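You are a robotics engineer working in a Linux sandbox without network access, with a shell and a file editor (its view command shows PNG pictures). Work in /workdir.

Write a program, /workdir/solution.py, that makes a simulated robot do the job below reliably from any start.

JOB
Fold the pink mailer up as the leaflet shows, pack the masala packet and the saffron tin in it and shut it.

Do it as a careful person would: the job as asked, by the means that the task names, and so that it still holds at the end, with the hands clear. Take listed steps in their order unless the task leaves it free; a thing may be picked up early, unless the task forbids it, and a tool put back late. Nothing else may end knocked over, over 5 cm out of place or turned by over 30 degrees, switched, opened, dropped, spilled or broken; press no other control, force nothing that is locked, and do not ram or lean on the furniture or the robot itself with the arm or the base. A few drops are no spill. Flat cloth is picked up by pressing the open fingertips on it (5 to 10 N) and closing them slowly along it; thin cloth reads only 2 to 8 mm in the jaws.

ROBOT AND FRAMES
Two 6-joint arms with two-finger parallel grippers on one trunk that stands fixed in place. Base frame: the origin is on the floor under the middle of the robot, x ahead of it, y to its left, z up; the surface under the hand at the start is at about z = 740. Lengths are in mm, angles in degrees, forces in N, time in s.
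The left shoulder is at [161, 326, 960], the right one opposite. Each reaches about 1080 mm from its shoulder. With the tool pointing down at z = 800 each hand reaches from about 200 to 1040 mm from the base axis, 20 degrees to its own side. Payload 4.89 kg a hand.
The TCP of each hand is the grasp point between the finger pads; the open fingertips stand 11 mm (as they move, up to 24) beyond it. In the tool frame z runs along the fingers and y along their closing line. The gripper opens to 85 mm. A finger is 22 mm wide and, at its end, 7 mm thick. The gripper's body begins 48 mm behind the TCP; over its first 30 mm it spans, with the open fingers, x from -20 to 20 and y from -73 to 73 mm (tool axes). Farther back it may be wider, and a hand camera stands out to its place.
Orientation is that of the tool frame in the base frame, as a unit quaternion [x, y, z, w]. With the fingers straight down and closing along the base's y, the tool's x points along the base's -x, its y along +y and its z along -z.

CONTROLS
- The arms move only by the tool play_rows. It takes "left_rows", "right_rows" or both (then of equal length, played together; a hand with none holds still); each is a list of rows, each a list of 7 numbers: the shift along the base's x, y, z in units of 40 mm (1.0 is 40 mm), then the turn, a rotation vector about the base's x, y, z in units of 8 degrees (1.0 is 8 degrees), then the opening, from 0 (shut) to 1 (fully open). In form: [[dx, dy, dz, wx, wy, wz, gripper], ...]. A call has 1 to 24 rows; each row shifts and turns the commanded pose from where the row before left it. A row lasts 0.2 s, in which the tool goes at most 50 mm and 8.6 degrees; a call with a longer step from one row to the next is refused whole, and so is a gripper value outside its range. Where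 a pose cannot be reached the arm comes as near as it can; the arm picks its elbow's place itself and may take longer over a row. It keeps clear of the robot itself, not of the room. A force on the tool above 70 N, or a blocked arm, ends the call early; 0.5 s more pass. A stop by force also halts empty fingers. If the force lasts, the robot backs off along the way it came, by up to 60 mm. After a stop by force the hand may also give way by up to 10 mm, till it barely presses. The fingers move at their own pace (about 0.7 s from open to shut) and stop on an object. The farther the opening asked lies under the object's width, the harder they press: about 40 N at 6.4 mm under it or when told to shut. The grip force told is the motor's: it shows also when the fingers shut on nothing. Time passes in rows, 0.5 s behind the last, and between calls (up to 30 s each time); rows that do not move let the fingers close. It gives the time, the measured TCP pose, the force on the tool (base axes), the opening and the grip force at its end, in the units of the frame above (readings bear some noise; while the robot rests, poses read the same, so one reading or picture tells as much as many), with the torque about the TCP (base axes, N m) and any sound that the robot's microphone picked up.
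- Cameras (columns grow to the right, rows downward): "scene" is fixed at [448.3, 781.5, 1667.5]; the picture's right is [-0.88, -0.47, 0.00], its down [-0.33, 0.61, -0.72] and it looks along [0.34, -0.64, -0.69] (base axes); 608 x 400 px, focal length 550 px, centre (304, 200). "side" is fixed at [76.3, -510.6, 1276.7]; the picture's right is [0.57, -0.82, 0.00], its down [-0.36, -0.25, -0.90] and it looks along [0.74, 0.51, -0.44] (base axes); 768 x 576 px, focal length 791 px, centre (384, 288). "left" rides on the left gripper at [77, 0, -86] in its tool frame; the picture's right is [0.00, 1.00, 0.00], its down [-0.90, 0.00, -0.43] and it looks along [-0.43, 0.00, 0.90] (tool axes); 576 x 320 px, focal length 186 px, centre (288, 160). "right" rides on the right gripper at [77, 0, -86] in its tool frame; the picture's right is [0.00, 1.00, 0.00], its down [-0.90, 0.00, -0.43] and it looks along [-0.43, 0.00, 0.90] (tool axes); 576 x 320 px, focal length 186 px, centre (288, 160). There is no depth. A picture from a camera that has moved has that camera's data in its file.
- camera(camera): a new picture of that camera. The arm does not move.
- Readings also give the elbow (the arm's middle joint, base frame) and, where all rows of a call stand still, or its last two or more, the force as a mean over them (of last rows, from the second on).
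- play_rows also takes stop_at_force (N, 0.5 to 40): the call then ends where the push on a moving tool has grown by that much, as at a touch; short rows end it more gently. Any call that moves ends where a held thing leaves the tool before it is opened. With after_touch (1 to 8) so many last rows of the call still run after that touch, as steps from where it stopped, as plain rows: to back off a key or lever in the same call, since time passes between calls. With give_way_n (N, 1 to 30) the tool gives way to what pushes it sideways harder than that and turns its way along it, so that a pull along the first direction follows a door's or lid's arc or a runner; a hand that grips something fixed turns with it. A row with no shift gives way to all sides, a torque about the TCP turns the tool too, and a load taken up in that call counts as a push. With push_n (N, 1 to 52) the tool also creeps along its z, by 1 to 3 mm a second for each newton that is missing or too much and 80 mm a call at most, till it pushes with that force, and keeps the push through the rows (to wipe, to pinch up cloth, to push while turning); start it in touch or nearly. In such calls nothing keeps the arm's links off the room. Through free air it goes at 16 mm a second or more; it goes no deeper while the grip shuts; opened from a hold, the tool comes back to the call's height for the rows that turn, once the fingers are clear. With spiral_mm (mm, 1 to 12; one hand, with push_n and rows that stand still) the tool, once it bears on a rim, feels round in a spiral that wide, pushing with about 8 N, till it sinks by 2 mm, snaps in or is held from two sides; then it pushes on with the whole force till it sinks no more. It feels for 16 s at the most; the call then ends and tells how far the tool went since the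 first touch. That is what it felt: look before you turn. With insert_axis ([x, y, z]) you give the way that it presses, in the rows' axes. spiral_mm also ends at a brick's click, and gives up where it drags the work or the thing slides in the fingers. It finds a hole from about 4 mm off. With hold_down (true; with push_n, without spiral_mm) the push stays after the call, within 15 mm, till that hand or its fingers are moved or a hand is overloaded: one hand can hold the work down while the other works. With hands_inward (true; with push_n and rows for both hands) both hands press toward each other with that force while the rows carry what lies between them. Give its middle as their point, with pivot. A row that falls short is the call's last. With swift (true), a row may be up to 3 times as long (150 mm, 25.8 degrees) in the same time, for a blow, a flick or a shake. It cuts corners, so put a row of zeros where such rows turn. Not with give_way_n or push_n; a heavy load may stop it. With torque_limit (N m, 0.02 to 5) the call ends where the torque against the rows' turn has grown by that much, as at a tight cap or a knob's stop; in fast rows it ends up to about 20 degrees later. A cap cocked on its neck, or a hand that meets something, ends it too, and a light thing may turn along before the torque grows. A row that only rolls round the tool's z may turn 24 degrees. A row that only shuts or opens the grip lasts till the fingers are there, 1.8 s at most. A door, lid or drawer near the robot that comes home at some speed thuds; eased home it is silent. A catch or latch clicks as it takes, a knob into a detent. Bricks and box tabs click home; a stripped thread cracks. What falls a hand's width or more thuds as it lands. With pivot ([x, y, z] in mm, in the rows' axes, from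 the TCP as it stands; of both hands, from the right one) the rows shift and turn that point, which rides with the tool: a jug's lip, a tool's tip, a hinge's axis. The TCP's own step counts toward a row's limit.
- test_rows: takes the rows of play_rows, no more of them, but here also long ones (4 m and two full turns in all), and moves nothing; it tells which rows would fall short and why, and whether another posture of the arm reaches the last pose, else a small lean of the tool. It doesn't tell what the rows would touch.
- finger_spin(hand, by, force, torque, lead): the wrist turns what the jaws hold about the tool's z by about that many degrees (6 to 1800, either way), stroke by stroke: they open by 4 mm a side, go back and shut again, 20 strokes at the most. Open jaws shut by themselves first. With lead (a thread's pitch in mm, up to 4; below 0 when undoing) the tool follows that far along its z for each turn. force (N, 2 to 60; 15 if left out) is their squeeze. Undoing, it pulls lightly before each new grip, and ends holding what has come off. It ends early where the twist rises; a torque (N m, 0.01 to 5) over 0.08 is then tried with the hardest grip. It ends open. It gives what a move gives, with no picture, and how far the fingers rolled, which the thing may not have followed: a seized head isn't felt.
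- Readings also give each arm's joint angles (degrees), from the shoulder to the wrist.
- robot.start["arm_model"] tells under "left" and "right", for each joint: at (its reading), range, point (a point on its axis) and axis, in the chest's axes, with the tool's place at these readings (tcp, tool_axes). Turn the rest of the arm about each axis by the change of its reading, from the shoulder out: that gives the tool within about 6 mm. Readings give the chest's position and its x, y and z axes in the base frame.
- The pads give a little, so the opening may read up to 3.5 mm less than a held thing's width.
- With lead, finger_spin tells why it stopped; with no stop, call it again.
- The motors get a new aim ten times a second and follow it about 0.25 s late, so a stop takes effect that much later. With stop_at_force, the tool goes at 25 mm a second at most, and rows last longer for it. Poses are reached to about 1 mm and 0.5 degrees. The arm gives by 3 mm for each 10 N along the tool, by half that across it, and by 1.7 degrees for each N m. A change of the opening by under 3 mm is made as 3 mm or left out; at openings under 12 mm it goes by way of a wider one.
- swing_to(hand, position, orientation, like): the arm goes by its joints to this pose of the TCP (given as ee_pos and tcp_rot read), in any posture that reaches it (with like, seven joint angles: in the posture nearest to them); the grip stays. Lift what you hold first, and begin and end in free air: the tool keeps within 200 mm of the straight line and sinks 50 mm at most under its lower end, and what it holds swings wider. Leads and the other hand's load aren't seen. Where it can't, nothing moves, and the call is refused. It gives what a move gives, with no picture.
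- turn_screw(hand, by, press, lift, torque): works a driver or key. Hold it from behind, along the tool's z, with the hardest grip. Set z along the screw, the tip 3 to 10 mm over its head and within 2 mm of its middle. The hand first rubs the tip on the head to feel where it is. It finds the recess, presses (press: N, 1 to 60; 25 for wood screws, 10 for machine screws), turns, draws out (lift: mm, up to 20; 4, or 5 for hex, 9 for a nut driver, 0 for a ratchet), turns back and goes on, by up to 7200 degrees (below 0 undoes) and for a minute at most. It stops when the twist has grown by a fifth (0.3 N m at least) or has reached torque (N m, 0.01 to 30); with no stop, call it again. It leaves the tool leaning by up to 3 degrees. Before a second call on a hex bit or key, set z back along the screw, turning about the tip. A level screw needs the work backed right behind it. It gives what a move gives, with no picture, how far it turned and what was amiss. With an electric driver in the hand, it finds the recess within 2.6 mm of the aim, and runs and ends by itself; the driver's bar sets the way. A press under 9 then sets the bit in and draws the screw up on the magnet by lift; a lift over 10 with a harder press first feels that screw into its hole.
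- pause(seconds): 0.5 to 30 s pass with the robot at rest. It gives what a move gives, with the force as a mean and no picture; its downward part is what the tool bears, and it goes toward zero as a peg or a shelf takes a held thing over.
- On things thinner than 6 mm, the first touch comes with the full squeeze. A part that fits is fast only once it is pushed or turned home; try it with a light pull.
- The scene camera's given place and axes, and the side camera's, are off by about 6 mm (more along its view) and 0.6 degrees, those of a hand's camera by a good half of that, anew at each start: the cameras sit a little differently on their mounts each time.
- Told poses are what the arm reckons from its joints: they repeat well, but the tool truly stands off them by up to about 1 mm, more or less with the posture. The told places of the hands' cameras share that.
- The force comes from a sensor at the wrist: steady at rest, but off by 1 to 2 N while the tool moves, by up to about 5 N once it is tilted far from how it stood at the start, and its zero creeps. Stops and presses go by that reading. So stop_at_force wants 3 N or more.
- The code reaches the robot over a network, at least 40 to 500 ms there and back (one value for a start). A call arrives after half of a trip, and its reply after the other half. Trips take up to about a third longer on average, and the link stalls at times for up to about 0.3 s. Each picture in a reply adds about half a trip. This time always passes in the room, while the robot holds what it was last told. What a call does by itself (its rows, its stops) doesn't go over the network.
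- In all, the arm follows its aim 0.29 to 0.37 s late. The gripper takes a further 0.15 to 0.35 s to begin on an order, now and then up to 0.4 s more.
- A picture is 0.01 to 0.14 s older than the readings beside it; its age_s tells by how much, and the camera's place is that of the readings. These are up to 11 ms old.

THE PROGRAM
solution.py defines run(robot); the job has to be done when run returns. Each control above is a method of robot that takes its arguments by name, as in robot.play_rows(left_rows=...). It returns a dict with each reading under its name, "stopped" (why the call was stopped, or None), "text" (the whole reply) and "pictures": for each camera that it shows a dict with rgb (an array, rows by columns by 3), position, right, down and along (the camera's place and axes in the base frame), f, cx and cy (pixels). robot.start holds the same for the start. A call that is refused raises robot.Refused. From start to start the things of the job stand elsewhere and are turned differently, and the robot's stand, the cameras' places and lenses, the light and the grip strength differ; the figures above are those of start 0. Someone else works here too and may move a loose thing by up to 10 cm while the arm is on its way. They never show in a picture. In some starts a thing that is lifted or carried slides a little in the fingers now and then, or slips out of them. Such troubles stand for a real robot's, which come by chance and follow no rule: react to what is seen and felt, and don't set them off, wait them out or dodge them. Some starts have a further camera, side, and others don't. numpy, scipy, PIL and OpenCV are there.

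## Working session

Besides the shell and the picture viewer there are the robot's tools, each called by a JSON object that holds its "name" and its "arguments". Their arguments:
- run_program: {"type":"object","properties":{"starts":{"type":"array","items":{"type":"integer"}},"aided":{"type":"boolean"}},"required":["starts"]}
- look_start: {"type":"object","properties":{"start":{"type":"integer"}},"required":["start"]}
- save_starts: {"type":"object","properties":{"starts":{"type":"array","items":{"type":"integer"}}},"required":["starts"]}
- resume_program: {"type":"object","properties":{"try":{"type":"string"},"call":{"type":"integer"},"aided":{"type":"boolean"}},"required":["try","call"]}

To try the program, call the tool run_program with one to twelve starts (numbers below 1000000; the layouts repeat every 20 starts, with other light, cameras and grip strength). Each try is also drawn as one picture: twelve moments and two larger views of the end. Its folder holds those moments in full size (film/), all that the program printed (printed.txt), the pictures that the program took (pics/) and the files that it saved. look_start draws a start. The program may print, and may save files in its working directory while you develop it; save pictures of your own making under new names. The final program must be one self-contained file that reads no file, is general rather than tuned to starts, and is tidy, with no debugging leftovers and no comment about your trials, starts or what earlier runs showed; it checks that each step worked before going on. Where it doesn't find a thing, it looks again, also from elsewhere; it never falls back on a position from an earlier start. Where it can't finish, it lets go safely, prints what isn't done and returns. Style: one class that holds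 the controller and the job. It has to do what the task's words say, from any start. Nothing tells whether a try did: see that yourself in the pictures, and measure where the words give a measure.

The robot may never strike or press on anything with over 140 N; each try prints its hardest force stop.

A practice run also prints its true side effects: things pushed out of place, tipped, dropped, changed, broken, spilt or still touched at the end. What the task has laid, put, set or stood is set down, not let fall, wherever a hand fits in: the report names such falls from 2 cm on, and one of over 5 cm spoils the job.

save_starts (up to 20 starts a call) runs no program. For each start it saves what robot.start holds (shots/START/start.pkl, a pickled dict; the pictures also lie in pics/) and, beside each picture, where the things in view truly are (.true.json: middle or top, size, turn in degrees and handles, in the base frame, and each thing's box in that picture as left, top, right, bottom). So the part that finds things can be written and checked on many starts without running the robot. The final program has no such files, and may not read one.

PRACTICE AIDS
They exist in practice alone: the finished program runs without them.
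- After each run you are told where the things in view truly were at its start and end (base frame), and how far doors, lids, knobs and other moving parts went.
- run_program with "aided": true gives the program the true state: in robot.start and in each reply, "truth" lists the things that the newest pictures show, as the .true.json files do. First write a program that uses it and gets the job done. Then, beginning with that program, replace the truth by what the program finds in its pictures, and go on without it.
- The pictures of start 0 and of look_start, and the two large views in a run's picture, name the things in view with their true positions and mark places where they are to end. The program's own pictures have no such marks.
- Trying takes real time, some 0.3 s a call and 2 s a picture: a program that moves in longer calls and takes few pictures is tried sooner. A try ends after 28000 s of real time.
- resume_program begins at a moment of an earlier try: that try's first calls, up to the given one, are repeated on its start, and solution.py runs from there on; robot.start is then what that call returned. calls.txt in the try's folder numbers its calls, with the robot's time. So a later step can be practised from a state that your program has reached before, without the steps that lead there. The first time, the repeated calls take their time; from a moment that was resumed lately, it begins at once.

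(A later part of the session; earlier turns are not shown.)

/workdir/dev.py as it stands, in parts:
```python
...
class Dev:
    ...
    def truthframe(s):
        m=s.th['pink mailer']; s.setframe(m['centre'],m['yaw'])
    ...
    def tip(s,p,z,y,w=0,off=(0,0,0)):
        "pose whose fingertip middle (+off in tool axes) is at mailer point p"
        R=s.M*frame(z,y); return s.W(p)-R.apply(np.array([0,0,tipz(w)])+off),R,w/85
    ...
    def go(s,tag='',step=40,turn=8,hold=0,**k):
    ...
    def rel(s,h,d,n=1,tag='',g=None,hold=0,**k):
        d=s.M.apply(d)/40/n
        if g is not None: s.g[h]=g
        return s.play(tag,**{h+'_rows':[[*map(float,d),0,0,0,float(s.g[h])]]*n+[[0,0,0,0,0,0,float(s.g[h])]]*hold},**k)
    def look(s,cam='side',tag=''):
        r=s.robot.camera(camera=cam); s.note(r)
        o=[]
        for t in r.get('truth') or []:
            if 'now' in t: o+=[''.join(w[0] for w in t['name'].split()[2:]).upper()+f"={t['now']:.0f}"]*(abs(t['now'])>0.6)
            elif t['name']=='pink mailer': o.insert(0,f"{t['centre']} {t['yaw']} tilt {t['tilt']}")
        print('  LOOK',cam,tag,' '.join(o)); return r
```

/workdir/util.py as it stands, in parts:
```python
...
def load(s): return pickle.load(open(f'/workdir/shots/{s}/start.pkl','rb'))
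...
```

View /workdir/v/a.png

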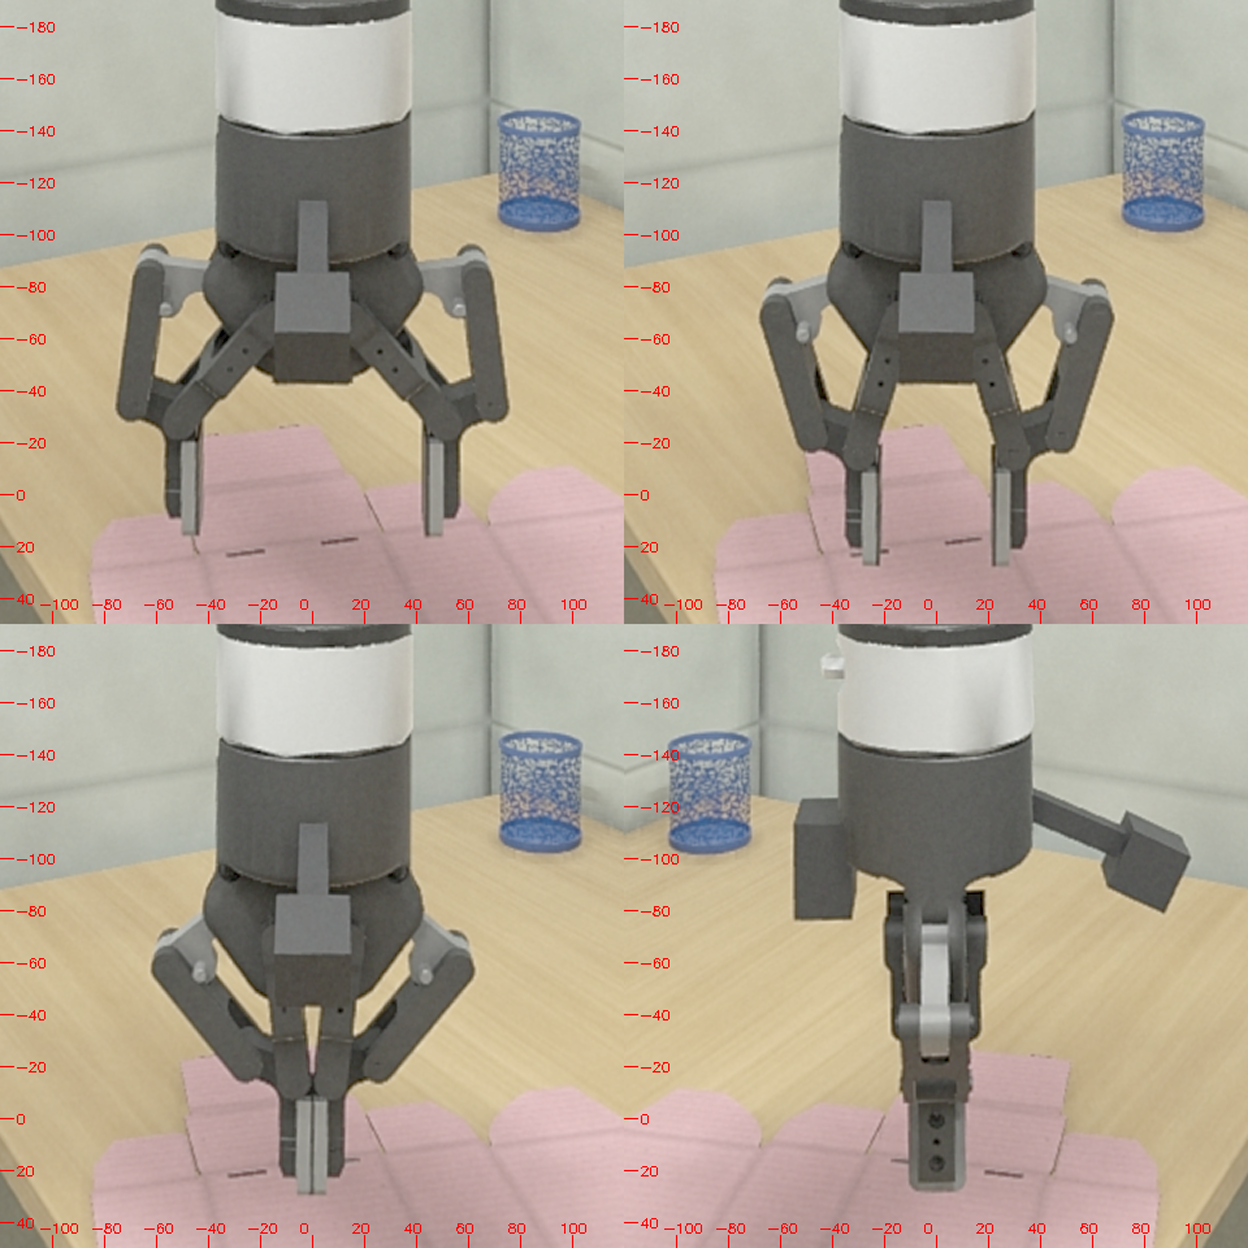

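```bash
cd /workdir
cat > kin.py <<'E'
import numpy as np, pickle
from scipy.spatial.transform import Rotation as Rot
def rod(a,t):
    K=np.array([[0,-a[2],a[1]],[a[2],0,-a[0]],[-a[1],a[0],0]]); return np.eye(3)+np.sin(t)*K+(1-np.cos(t))*K@K
class Arm:
    def __init__(s,m):
        k=[0,1,3,4,5,6]; o=np.array([0,0,960.])
        s.at=np.array(m['at'])[k]; s.rng=np.array(m['range'])[k]; s.pt=np.array(m['point'])[k]+o
        s.ax=np.array(m['axis'])[k]; s.ax/=np.linalg.norm(s.ax,axis=1)[:,None]
        s.tcp=np.array(m['tcp'])+o; s.R0=Rot.from_matrix(np.array(m['tool_axes']).T).as_matrix(); s.q=s.at.copy()
    def fk(s,q):
        R=np.eye(3); t=np.zeros(3); P=[];A=[]
        for i in range(6):
            P.append(R@s.pt[i]+t); A.append(R@s.ax[i])
            r=rod(s.ax[i],np.radians(q[i]-s.at[i])); t=t+R@(s.pt[i]-r@s.pt[i]); R=R@r
        return R@s.tcp+t,R@s.R0,np.array(P),np.array(A)
    def ik(s,p,R,q=None,it=30):
        q=(s.q if q is None else q).copy()
        for _ in range(it):
            t,Rt,P,A=s.fk(q); e=np.r_[p-t,200*Rot.from_matrix(R@Rt.T).as_rotvec()]
            if np.linalg.norm(e)<0.05: break
            J=np.vstack([np.cross(A,t-P).T,200*A.T])
            dq=np.degrees(np.linalg.solve(J.T@J+25*np.eye(6),J.T@e)); dq*=min(1,15/np.abs(dq).max())
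            q=np.clip(q+dq,s.rng[:,0],s.rng[:,1])
        return q,np.linalg.norm(e)
    def caps(s,q=None):
        t,R,P,A=s.fk(s.q if q is None else q); z=R[:,2]
        w=t-242*z; d=P[4]-P[3]; d/=np.linalg.norm(d); e=w-P[4]; e/=np.linalg.norm(e)
        return [('upper',P[1],P[2]+(P[1]-s.pt[0]*[1,1,0]-[0,0,960])*0.95,55),('fore',P[2],P[3],42),('w1',P[3]-10*d,P[3]+120*d,42),('w2',P[4]-10*e,w,42),('w3',w-20*z,w+100*z,40)]
E
cat > lsim.py <<'E'
import numpy as np, mujoco, cv2, pickle, os
from scipy.spatial.transform import Rotation as Rot
from scipy.spatial import ConvexHull
from kin import Arm
H=('left','right')
def panels():
    P={'base':(None,None,None,[(-88,-54),(88,-54),(88,54),(-88,54)],0),
       'front wall':('base',(0,-54),(-1,0),[(-85,-54),(85,-54),(85,-118),(-85,-118)],170),
       'back wall':('base',(0,54),(1,0),[(-85,54),(85,54),(85,119),(-85,119)],170),
       'lid':('back wall',(0,119),(1,0),[(-77,119),(77,119),(77,223.6),(-77,223.6)],154),
       'tuck flap':('lid',(0,223.6),(1,0),[(-73,223.6),(73,223.6),(73,265),(68,277),(56,281.6),(-56,281.6),(-68,277),(-73,265)],146)}
    for n,s in(('left',-1),('right',1)):
        m=lambda L:[(s*a,b) for a,b in L]
        P[n+' front ear']=('front wall',(s*85,-87),(0,-s),m([(85,-57),(135,-57),(135,-101),(112,-115),(85,-117)]),60)
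        P[n+' back ear']=('back wall',(s*85,87),(0,-s),m([(85,57),(135,57),(135,101),(112,115),(85,117)]),60)
        P[n+' outer wall']=('base',(s*88.2,0),(0,-s),m([(88.2,-54),(153.2,-54),(153.2,54),(88.2,54)]),108)
        P[n+' wall top']=(n+' outer wall',(s*153.2,0),(0,-s),m([(153.2,-52),(160.1,-52),(160.1,52),(153.2,52)]),104)
        P[n+' inner wall']=(n+' wall top',(s*160.1,0),(0,-s),m([(160.1,-51.5),(222,-49),(222,49),(160.1,51.5)]),103)
        P[n+' lid wing']=('lid',(s*77,170),(0,-s),m([(77,121),(90,123),(104,131),(120,147),(133,167),(133,196),(77,218)]),97)
    return P
def f(a): return ' '.join(f'{x/1000:.6f}' for x in np.ravel(a))
def prism(poly,x0,x1): return [(x,a,b) for a,b in poly for x in(x0,x1)]
def cyl(r,z0,z1,n=12): return [(r*np.cos(t),r*np.sin(t),z) for t in np.arange(n)*2*np.pi/n for z in(z0,z1)]
def box(x0,x1,y0,y1,z0,z1): return [(x,y,z) for x in(x0,x1) for y in(y0,y1) for z in(z0,z1)]
class Refused(Exception): pass
class Sim:
    Refused=Refused
    def __init__(s,c=(640,0),yaw=-90,edge=615,mu=0.4,mup=0.7,muc=0.4,angles=None,items=None,k=1.0):
        s.meshes=[]; s.P=panels(); s.edge=edge; s.k=k
        def mesh(name,pts,col,extra=''):
            s.meshes.append((name,np.array(pts,float),col)); return f'<geom name="{name}" type="mesh" mesh="{name}" {extra}/>'
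        def body(n):
            par,piv,ax,poly,L=s.P[n]; o=np.array([*piv,0] if par else [0,0,0.])
            po=np.array([*s.P[par][1],0] if par and s.P[par][1] else [0,0,0.])
            g=mesh(n,[(a-o[0],b-o[1],z) for a,b in poly for z in(-1.5,1.5)],(190,170,240),f'density="150" friction="{muc}"')
            j=f'<joint name="{n}" axis="{ax[0]} {ax[1]} 0" range="-60 {100 if "wall top" in n else 178}" armature="2e-5" damping="{L*3e-5}" frictionloss="{L*1e-4*k}" solimpfriction="0.99 0.999 0.001"/>' if par else '<freejoint name="mailer"/>'
            pos=f(o-po) if par else f([c[0],c[1],741.5]); e='' if par else f'euler="0 0 {yaw}"'
            return f'<body name="{n}" pos="{pos}" {e}>{j}{g}'+''.join(body(k) for k in s.P if s.P[k][0]==n)+'</body>'
        X=body('base'); eq='';act='';ex=''
        for n in H: ex+=f'<exclude body1="{n} inner wall" body2="{n} outer wall"/>'
        ex=''
        for i,h in enumerate(H):
            a=f'contype="{2<<i}" conaffinity="{1|(4>>i)}" priority="1" friction="{mup}" mass="0.01"'; G=(70,70,70) if i else (110,90,60)
            b=mesh(h+':body',cyl(37.5,-150,-93),G,a)+mesh(h+':palm',prism([(-42,-95),(42,-95),(42,-80),(20,-50),(-20,-50),(-42,-80)],-15,15),G,a)
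            b+=mesh(h+':cam',box(65,97,-14,14,-112,-82),G,a)+mesh(h+':stalk',[(37,y,z) for y in(-5,5) for z in(-126,-116)]+[(70,y,z) for y in(-5,5) for z in(-110,-100)],G,a)+mesh(h+':box',box(-53,-32,-20,20,-118,-82),G,a)+mesh(h+':wrist',cyl(40,-290,-150),(170,170,170),a)
            for sg in(1,-1):
                m=lambda L:[(sg*p,q) for p,q in L]; t=f'{h}:{"P" if sg>0 else "N"}'
                J=lambda n:f'<joint name="{t}{n}" axis="{sg} 0 0" armature="0.001" damping="0.02"/>'
                b+=f'<body pos="{f([0,sg*13.2,-77.5])}">{J("1")}'+mesh(t+'link',prism(m([(-5,4),(4,-5),(42,40),(33,49)]),-19.5,19.5),G,a)
                b+=f'<body pos="{f([0,sg*37,44])}">{J("2")}'+mesh(t+'pad',prism(m([(-7.5,7),(0,7),(0,44.5),(-7.5,44.5)]),-11,11),(150,150,150),a)
                b+=mesh(t+'fol',prism(m([(-5,-3),(-5,5),(20,-12),(24,-6)]),-13.5,13.5)+prism(m([(-1,39),(5,39)]),-7.5,7.5),G,a)+'</body></body>'
                b+=f'<body pos="{f([0,sg*30.6,-83.5])}">{J("3")}<inertial pos="0 0 0" mass="0.01" diaginertia="1e-5 1e-5 1e-5"/><body pos="{f([0,sg*31.5,-4.1])}">{J("4")}'+mesh(t+'coup',prism(m([(-6,-5),(6,-6),(12,52),(0,52)]),-14,14),G,a)+'</body></body>'
                eq+=f'<joint joint1="{t}2" joint2="{t}1" polycoef="0 -1 0 0 0" solimp="0.99 0.999 0.001"/><joint joint1="{t}3" joint2="{t}1"/><joint joint1="{t}4" joint2="{t}1" polycoef="0 0.025 0 0 0"/>'
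            eq+=f'<joint joint1="{h}:N1" joint2="{h}:P1" solimp="0.99 0.999 0.001"/>'
            act+=f'<position joint="{h}:P1" kp="70" kv="1" forcerange="-4 4"/>'
            X+=f'<body name="{h}" gravcomp="1"><freejoint name="{h}"/><inertial pos="0 0 0" mass="2" diaginertia="0.01 0.01 0.01"/>{b}</body>'
        X+=mesh('table',box(edge,edge+700,-700,700,715,740),(110,170,210),f'friction="{mu}" priority="1"').replace('type="mesh" mesh="table"',f'type="box" size="0.35 0.7 0.0125" pos="{f([edge+350,0,727.5])}"')
        items=items or [(850,380,20),(850,-380,0)]
        X+=f'<body name="masala packet" pos="{f([*items[0][:2],749.5])}" euler="0 0 {items[0][2]}"><freejoint name="masala packet"/>'+mesh('packet',box(-44,44,-25,25,-9.5,9.5),(30,60,200),'mass="0.055" friction="0.4"')+'</body>'
        X+=f'<body name="saffron tin" pos="{f([*items[1][:2],749.5])}"><freejoint name="saffron tin"/>'+mesh('tin',cyl(25,-9.5,9.5,24),(130,30,100),'mass="0.02" friction="0.4"')+'</body>'
        A=''.join(f'<mesh name="{n}" vertex="{f(p)}"/>' for n,p,_ in s.meshes)
        s.m=mujoco.MjModel.from_xml_string(f'<mujoco><option timestep="0.001" cone="elliptic" impratio="10" integrator="implicitfast"/><default><geom solref="0.003 1" solimp="0.97 0.995 0.001"/><equality solref="0.003 1"/></default><asset>{A}</asset><worldbody>{X}</worldbody><contact>{ex}</contact><equality>{eq}</equality><actuator>{act}</actuator></mujoco>')
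        s.d=mujoco.MjData(s.m); m=s.m
        s.names=[n for n in s.P if n!='base']; s.jid=np.array([m.joint(n).id for n in s.names]); s.qa=m.jnt_qposadr[s.jid]
        s.L=np.array([s.P[n][4] for n in s.names])*k; s.mx=np.zeros(len(s.names)); s.lock=np.zeros(len(s.names),bool)
        st=pickle.load(open('/workdir/shots/4/start.pkl','rb')); s.arm={h:Arm(st['arm_model'][h]) for h in H}
        s.cmd={h:[np.array([560,330*(1-2*i),1040.]),Rot.from_quat([0,1,0,0]),85.] for i,h in enumerate(H)}; s.w={h:85. for h in H}
        s.bid={h:m.body(h).id for h in H}; s.fq={h:m.joint(h).qposadr[0] for h in H}; s.fv={h:m.joint(h).dofadr[0] for h in H}
        for h in H:
            s.d.qpos[s.fq[h]:s.fq[h]+7]=[*s.cmd[h][0]/1000,0,0,1,0]; s.arm[h].q=s.arm[h].ik(s.cmd[h][0],s.cmd[h][1].as_matrix())[0]
        for n,(mx,now) in (angles or {}).items(): i=s.names.index(n); s.mx[i]=mx; s.d.qpos[s.qa[i]]=np.radians(now)
        s.F={h:np.zeros(6) for h in H}; s.t=0; s.film=[]; s.log=set(); s.sounds=[]; s.warn={}; s.arm_model=st['arm_model']
        s.hull=[(m.geom(n).bodyid[0],p/1000,ConvexHull(p),col) for n,p,col in s.meshes]
        s.run({},0.2); s.start=s.reply()
    def creases(s):
        th=np.degrees(s.d.qpos[s.qa]); s.mx=np.maximum(s.mx,th); mx=np.maximum(s.mx,11)
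        rest=np.interp(mx,[11,14,31,57,85,100,126,180],[0,2,12,27,43,51,66,96]); M=np.interp(mx,[11,20,40],[1.2e-3,1.15e-3,0.84e-3])*s.L
        k=M/np.radians(mx-rest)
        for n in H:
            i,j,l=[s.names.index(n+x) for x in(' outer wall',' wall top',' inner wall')]
            if not s.lock[l] and th[j]+th[l]>176 and abs(th[i]-90)<5: s.lock[[i,j,l]]=True; s.sounds.append('click')
        rest[s.lock]=90; k[s.lock]=8
        s.m.jnt_stiffness[s.jid]=k; s.m.qpos_spring[s.qa]=np.radians(rest)
    def run(s,new,T):
        n=int(round(T/0.004)); old={h:list(s.cmd[h]) for h in H}; d=s.d
        for h in new: s.cmd[h]=new[h]
        Q={h:(np.roll(old[h][1].as_quat(),1),np.roll(s.cmd[h][1].as_quat(),1)) for h in H}; e=np.zeros(3); Rm=np.zeros(9)
        for i in range(n):
            a=(i+1)/n
            for k,h in enumerate(H):
                p=(old[h][0]*(1-a)+s.cmd[h][0]*a)/1000; q0,q1=Q[h]; q=q0*(1-a)+q1*a*np.sign(q0@q1); q/=np.linalg.norm(q)
                x=d.qpos[s.fq[h]:s.fq[h]+7]; v=d.qvel[s.fv[h]:s.fv[h]+6]; mujoco.mju_subQuat(e,q,x[3:]); mujoco.mju_quat2Mat(Rm,x[3:]); R=Rm.reshape(3,3)
                dp=p-x[:3]; z=R[:,2]; Fs=5500*dp-2200*z*(z@dp); vc=(s.cmd[h][0]-old[h][0])/1000/T
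                d.xfrc_applied[s.bid[h],:3]=Fs+150*(vc-v[:3])+[0,0,9.81*0.1]; d.xfrc_applied[s.bid[h],3:]=R@(34*e-1.0*v[3:])
                s.F[h]=0.9*s.F[h]+0.1*np.r_[-(Fs+150*(vc-v[:3])),-R@(34*e)]
                s.w[h]+=np.clip(s.cmd[h][2]-s.w[h],-0.5,0.5); d.ctrl[k]=np.arcsin(37/57.5)-np.arcsin((s.w[h]/2-5.7)/57.5)
            s.creases(); mujoco.mj_step(s.m,d,4)
            if i%5==0:
                for g1,g2 in set(zip(d.contact.geom1,d.contact.geom2)):
                    a_,b_=s.m.geom(g1).name,s.m.geom(g2).name
                    if ':' in b_: a_,b_=b_,a_
                    if ':' in a_: s.log.add(a_[0].upper()+a_[a_.index(':'):]+'>'+(b_ if ':' in b_ or ' ' not in b_ else ''.join(w[0] for w in b_.split()).upper()))
        s.t+=T
    def width(s,h): return max(0,2*(5.7+57.5*np.sin(np.arcsin(37/57.5)-s.d.qpos[s.m.joint(h+':P1').qposadr[0]])))
    def angles(s): return dict(zip(s.names,np.degrees(s.d.qpos[s.qa])))
    def truth(s):
        out=[]
        for n,b in(('pink mailer','base'),('masala packet',)*2,('saffron tin',)*2):
            b=s.d.body(b); R=b.xmat.reshape(3,3); out.append(dict(name=n,centre=np.round(b.xpos*1000,1).tolist(),yaw=round(np.degrees(np.arctan2(R[1,0],R[0,0])),1),tilt=round(np.degrees(np.arccos(min(1,R[2,2]))))))
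        return out+[dict(name='pink mailer '+n,now=a) for n,a in s.angles().items()]
    def reply(s,stopped=None):
        r=dict(t=round(s.t,1),stopped=stopped,pictures={},truth=s.truth(),arm_model=s.arm_model)
        r['text']='\n'.join(s.sounds+list(s.warn.values())+(['touch: '+' '.join(sorted(s.log))] if s.log else [])); s.sounds=[]; s.warn={}; s.log=set()
        for h in H:
            x=s.d.qpos[s.fq[h]:s.fq[h]+7]; r[h+'_ee_pos']=x[:3]*1000; r[h+'_tcp_rot']=np.roll(x[3:],-1); r[h+'_force']=s.F[h][:3].copy(); r[h+'_torque']=s.F[h][3:].copy()
            r[h+'_gripper_width']=s.width(h); r[h+'_finger_force']=abs(s.d.actuator_force[H.index(h)])*10; r[h+'_joint angles']=np.insert(s.arm[h].q,2,0).tolist()
        return r
    def check(s,new):
        for h in new:
            a=s.arm[h]; q,e=a.ik(new[h][0],new[h][1].as_matrix())
            if e>1: s.warn[h+'ik']=f'!!{h} UNREACH e={e:.0f} q={q.round()}'
            elif np.abs(q-a.q).max()>25: s.warn[h+'j']=f'!{h} fast joint {np.abs(q-a.q).max():.0f} q={q.round()}'
            elif q[2]<20: s.warn[h+'r']=f'!{h} elbow {q[2]:.0f}'
            a.q=q
        C={h:[(n,np.linspace(a,b,8),r) for n,a,b,r in s.arm[h].caps()] for h in H}
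        for n,A,r in C['left']:
            for k,B,q in C['right']:
                g=np.linalg.norm(A[:,None]-B,axis=2).min()-r-q
                if g<15: s.warn['arms']=f'!!arms {n}-{k} gap {g:.0f}'
        for h in H:
            for n,A,r in C[h]:
                g=np.hypot(np.maximum(0,s.edge-A[:,0]),np.maximum(0,A[:,2]-740)).min()-r
                if g<15: s.warn[h+'t']=f'!!{h} {n}-table gap {g:.0f}'
    def play_rows(s,left_rows=None,right_rows=None,stop_at_force=None,push_n=None,hold_down=False,**kw):
        rows={h:r for h,r in zip(H,(left_rows,right_rows)) if r is not None}; F0={h:s.F[h][:3].copy() for h in H}; stopped=None
        for i in range(len(next(iter(rows.values())))):
            R={h:np.array(rows[h][i],float) for h in rows}
            assert all(np.linalg.norm(r[:3])*40<=50.01 and np.linalg.norm(r[3:6])*8<=8.61 and 0<=r[6]<=1 for r in R.values()) and i<24
            L=max(np.linalg.norm(r[:3])*40 for r in R.values()); k=max(1,int(np.ceil(L/0.5))) if stop_at_force else 1
            for j in range(k):
                new={h:[s.cmd[h][0]+r[:3]*40/k,Rot.from_rotvec(np.radians(r[3:6]*8/k))*s.cmd[h][1],r[6]*85] for h,r in R.items()}
                still=all(not r[:6].any() for r in R.values()); T=max(0.2/k,0.02)
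                if still: T=max(T,max(abs(new[h][2]-s.w[h]) for h in R)/125+0.05)
                s.run(new,T)
                if stop_at_force and any(np.linalg.norm(s.F[h][:3]-F0[h])>stop_at_force for h in rows):
                    stopped='touch'
                    for h in rows: s.cmd[h][0]=s.d.qpos[s.fq[h]:s.fq[h]+3]*1000 if np.linalg.norm(F0[h])<2 else s.cmd[h][0]
                    break
            s.check(new)
            if max(np.linalg.norm(s.F[h][:3]) for h in H)>70: stopped='force over 70'
            if stopped: break
        s.run({},0.3); return s.reply(stopped)
    def pause(s,seconds): s.run({},min(seconds,1)); return s.reply()
    def camera(s,camera):
        s.snap(); return s.reply()
    def snap(s,tag=''): s.film.append((tag,s.d.xpos.copy(),s.d.xmat.copy(),{h:s.arm[h].caps() for h in H}))
    def draw(s,fr,az=-150,el=30,W=400,span=520,c=None):
        tag,xp,xm,caps=fr; c=np.array(c if c is not None else xp[s.m.body('base').id]*1000+[20,0,60]); Hh=W*3//4
        e=np.array([np.cos(np.radians(az))*np.cos(np.radians(el)),np.sin(np.radians(az))*np.cos(np.radians(el)),np.sin(np.radians(el))])
        r=np.cross([0,0,1],e); r/=np.linalg.norm(r); dn=np.cross(r,e); k=W/span
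        im=np.full((Hh,W,3),245,np.uint8); Z=np.full((Hh,W),-1e9); ys,xs=np.mgrid[:Hh,:W]
        for b,p,hl,col in s.hull:
            R=xm[b].reshape(3,3); V=(p@R.T+xp[b])*1000-c; S=np.c_[V@r*k+W/2,V@dn*k+Hh/2,V@e]
            for tri,eq in zip(hl.simplices,hl.equations):
                n=R@eq[:3]
                if n@e<0.02: continue
                t=S[tri]; x0,y0=np.maximum(np.floor(t[:,:2].min(0)).astype(int),0); x1,y1=np.minimum(np.ceil(t[:,:2].max(0)).astype(int)+1,[W,Hh])
                if x1<=x0 or y1<=y0: continue
                mk=np.zeros((y1-y0,x1-x0),np.uint8); cv2.fillConvexPoly(mk,np.round((t[:,:2]-[x0,y0])*16).astype(np.int32),1,shift=4)
                z=np.clip(t[0,2]-((xs[y0:y1,x0:x1]-t[0,0])*(n@r)+(ys[y0:y1,x0:x1]-t[0,1])*(n@dn))/k/(n@e),t[:,2].min(),t[:,2].max())
                ok=(mk>0)&(z>Z[y0:y1,x0:x1]); Z[y0:y1,x0:x1][ok]=z[ok]; im[y0:y1,x0:x1][ok]=np.array(col)*(0.68+0.32*(n@[-0.5,0.3,0.81]))
        cv2.putText(im,tag,(3,14),0,0.5,(0,0,200),1); return im
    def sheet(s,path='/workdir/v/l.png',cols=4,sel=None,views=((-150,30),),**k):
        ims=[s.draw(fr,az,el,**k) for fr in (s.film if sel is None else s.film[sel]) for az,el in views]
        while len(ims)%cols: ims.append(ims[0]*0)
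        cv2.imwrite(path,np.vstack([np.hstack(ims[i:i+cols]) for i in range(0,len(ims),cols)]))
E
cat > t1.py <<'E'
from dev import *
import lsim,time
s=lsim.Sim(); d=Dev(s); d.truthframe(); t0=time.time()
DN=[0,0,-1]
d.go('pre',left=d.tip([-40,0,40],[.2,0,-1],[0,1,0]),right=d.tip([30,-150,40],[0,.8,-.6],[-1,0,0]))
d.go('hold',left=d.tip([-40,0,-3],[.2,0,-1],[0,1,0]),stop_at_force=5,step=4)
d.rel('left',[0,0,-6],2,'press',hold=2); d.look()
d.go('r',right=[d.tip([30,-150,-20],[0,.8,-.6],[-1,0,0]),d.tip([30,-110,-20],[0,.8,-.6],[-1,0,0]),d.tip([30,-110,10],[0,.8,-.6],[-1,0,0]),d.tip([30,-70,50],[0,.8,-.6],[-1,0,0])],step=10);d.look()
d.go('r',right=d.tip([30,-150,40],[0,.8,-.6],[-1,0,0]),hold=3);d.look()
print(time.time()-t0,s.t); s.sheet(cols=3)
E
python3 t1.py
```

```text
pre t=2.9 L[-40.  -0.  40.] F[0. 0. 0.] w0.0 R[  30. -150.   40.] F[-0. -0. -0.] w0.0 | 
hold t=5.1 L[-40.   -0.    5.2] F[-0.   0.   0.2] w0.0 R[  30. -150.   40.] F[ 0. -0. -0.] w0.0 STOP touch | touch: L:Npad>base L:Ppad>base
press t=6.2 L[-40.2  -0.    5.1] F[ 1.8 -0.  20. ] w0.0 R[  30. -150.   40.] F[ 0. -0. -0.] w0.0 | touch: L:Npad>base L:Ppad>baseTraceback (most recent call last):
  File "/workdir/t1.py", line 7, in <module>
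    d.rel('left',[0,0,-6],2,'press',hold=2); d.look()
                                             ~~~~~~^^
  File "/workdir/dev.py", line 67, in look
    if 'now' in t: o+=[''.join(w[0] for w in t['name'].split()[2:]).upper()+f"={t['now']:.0f}"]*(abs(t['now'])>0.6)
                      ~~~~~~~~~~~~~~~~~~~~~~~~~~~~~~~~~~~~~~~~~~~~~~~~~~~~~~~~~~~~~~~~~~~~~~~~~^^~~~~~~~~~~~~~~~~~~
TypeError: can't multiply sequence by non-int of type 'numpy.bool'
```

View /workdir/v/l.png

```text
The path /workdir/v/l.png does not exist. Please provide a valid path.
```

```bash
cd /workdir && ls && cat dev.py && cat t1.py
```

```text
__pycache__
dev.py
kin.py
lsim.py
pics
runs
sheet.py
shots
solution.py
start0
t1.py
util.py
v
import numpy as np, json
from scipy.spatial.transform import Rotation as Rot, Slerp
np.set_printoptions(precision=1,suppress=True,linewidth=200)
def unit(v): v=np.asarray(v,float); return v/np.linalg.norm(v)
def frame(z,y):
    z=unit(z); y=np.asarray(y,float); y=unit(y-z*(y@z)); return Rot.from_matrix(np.column_stack([np.cross(y,z),y,z]))
def tipz(w): return -77.5+np.sqrt(57.5**2-(w/2-5.7)**2)+44.5
def sind(a): return np.sin(np.radians(a))
def cosd(a): return np.cos(np.radians(a))
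class Dev:
    def __init__(s,robot):
        s.robot=robot; s.r=robot.start; s.n=0
        s.g={h:min(1,s.r[h+'_gripper_width']/85) for h in('left','right')}
        s.cmd={h:s.pose(h) for h in('left','right')}
        s.th={}; s.note(s.r)
    def note(s,r):
        for t in r.get('truth') or []: s.th[t['name']]=t
    def pose(s,h): return np.array(s.r[h+'_ee_pos']),Rot.from_quat(s.r[h+'_tcp_rot'])
    def setframe(s,c,yaw):
        s.c=np.array([c[0],c[1],740.]); s.M=Rot.from_euler('z',yaw,degrees=True)
    def truthframe(s):
        m=s.th['pink mailer']; s.setframe(m['centre'],m['yaw'])
    def W(s,p): return s.c+s.M.apply(p)
    def tip(s,p,z,y,w=0,off=(0,0,0)):
        "pose whose fingertip middle (+off in tool axes) is at mailer point p"
        R=s.M*frame(z,y); return s.W(p)-R.apply(np.array([0,0,tipz(w)])+off),R,w/85
    def play(s,tag='',**k):
        r=s.robot.play_rows(**k); s.r=r; s.n+=1; s.note(r); s.show(tag); return r
    def show(s,tag=''):
        r=s.r; o=f"{tag} t={r['t']}"
        for h in('left','right'):
            p,R=s.pose(h); tp=p+R.apply([0,0,tipz(r[h+'_gripper_width'])])
            if hasattr(s,'M'): tp=s.M.inv().apply(tp-s.c); f=s.M.inv().apply(r[h+'_force'])
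            else: f=np.array(r[h+'_force'])
            o+=f" {h[0].upper()}{tp} F{f} w{r[h+'_gripper_width']:.1f}"
        if r['stopped']: o+=' STOP '+str(r['stopped']).replace('the force on the tool changed by as much as was asked; the commanded pose now lies on the row\'s line, as far along as the tool got','touch')
        known=('t:','left_','right_','chest','left joints allow','right joints allow')
        for l in r['text'].split('\n'):
            if not l.startswith(known) and l!=r['stopped']: o+=' | '+l
        print(o)
    def go(s,tag='',step=40,turn=8,hold=0,**k):
        paths={h:k.pop(h) for h in('left','right') if h in k}
        paths={h:(p if isinstance(p,list) else [p]) for h,p in paths.items()}
        cur={h:s.pose(h) for h in paths}; rows={h:[] for h in paths}
        for i in range(max(map(len,paths.values()))):
            seg={}
            for h,P in paths.items():
                p,R,g=P[min(i,len(P)-1)]
                seg[h]=(p-cur[h][0],np.degrees((R*cur[h][1].inv()).as_rotvec()),g); cur[h]=(p,R)
            n=int(max(max(1,np.ceil(np.linalg.norm(d)/step),np.ceil(np.linalg.norm(w)/turn)) for d,w,g in seg.values()))
            for h,(d,w,g) in seg.items():
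                rows[h]+=[[float(x) for x in(*(d/40/n),*(w/8/n),g)]]*n; s.g[h]=g
        for h in rows: rows[h]+=[[0,0,0,0,0,0,float(s.g[h])]]*hold
        N=len(next(iter(rows.values())))
        for i in range(0,N,24):
            r=s.play(tag,**{h+'_rows':rows[h][i:i+24] for h in rows},**k)
            if r['stopped']: break
        return r
    def rel(s,h,d,n=1,tag='',g=None,hold=0,**k):
        d=s.M.apply(d)/40/n
        if g is not None: s.g[h]=g
        return s.play(tag,**{h+'_rows':[[*map(float,d),0,0,0,float(s.g[h])]]*n+[[0,0,0,0,0,0,float(s.g[h])]]*hold},**k)
    def look(s,cam='side',tag=''):
        r=s.robot.camera(camera=cam); s.note(r)
        o=[]
        for t in r.get('truth') or []:
            if 'now' in t: o+=[''.join(w[0] for w in t['name'].split()[2:]).upper()+f"={t['now']:.0f}"]*(abs(t['now'])>0.6)
            elif t['name']=='pink mailer': o.insert(0,f"{t['centre']} {t['yaw']} tilt {t['tilt']}")
        print('  LOOK',cam,tag,' '.join(o)); return r
from dev import *
import lsim,time
s=lsim.Sim(); d=Dev(s); d.truthframe(); t0=time.time()
DN=[0,0,-1]
d.go('pre',left=d.tip([-40,0,40],[.2,0,-1],[0,1,0]),right=d.tip([30,-150,40],[0,.8,-.6],[-1,0,0]))
d.go('hold',left=d.tip([-40,0,-3],[.2,0,-1],[0,1,0]),stop_at_force=5,step=4)
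d.rel('left',[0,0,-6],2,'press',hold=2); d.look()
d.go('r',right=[d.tip([30,-150,-20],[0,.8,-.6],[-1,0,0]),d.tip([30,-110,-20],[0,.8,-.6],[-1,0,0]),d.tip([30,-110,10],[0,.8,-.6],[-1,0,0]),d.tip([30,-70,50],[0,.8,-.6],[-1,0,0])],step=10);d.look()
d.go('r',right=d.tip([30,-150,40],[0,.8,-.6],[-1,0,0]),hold=3);d.look()
print(time.time()-t0,s.t); s.sheet(cols=3)
```

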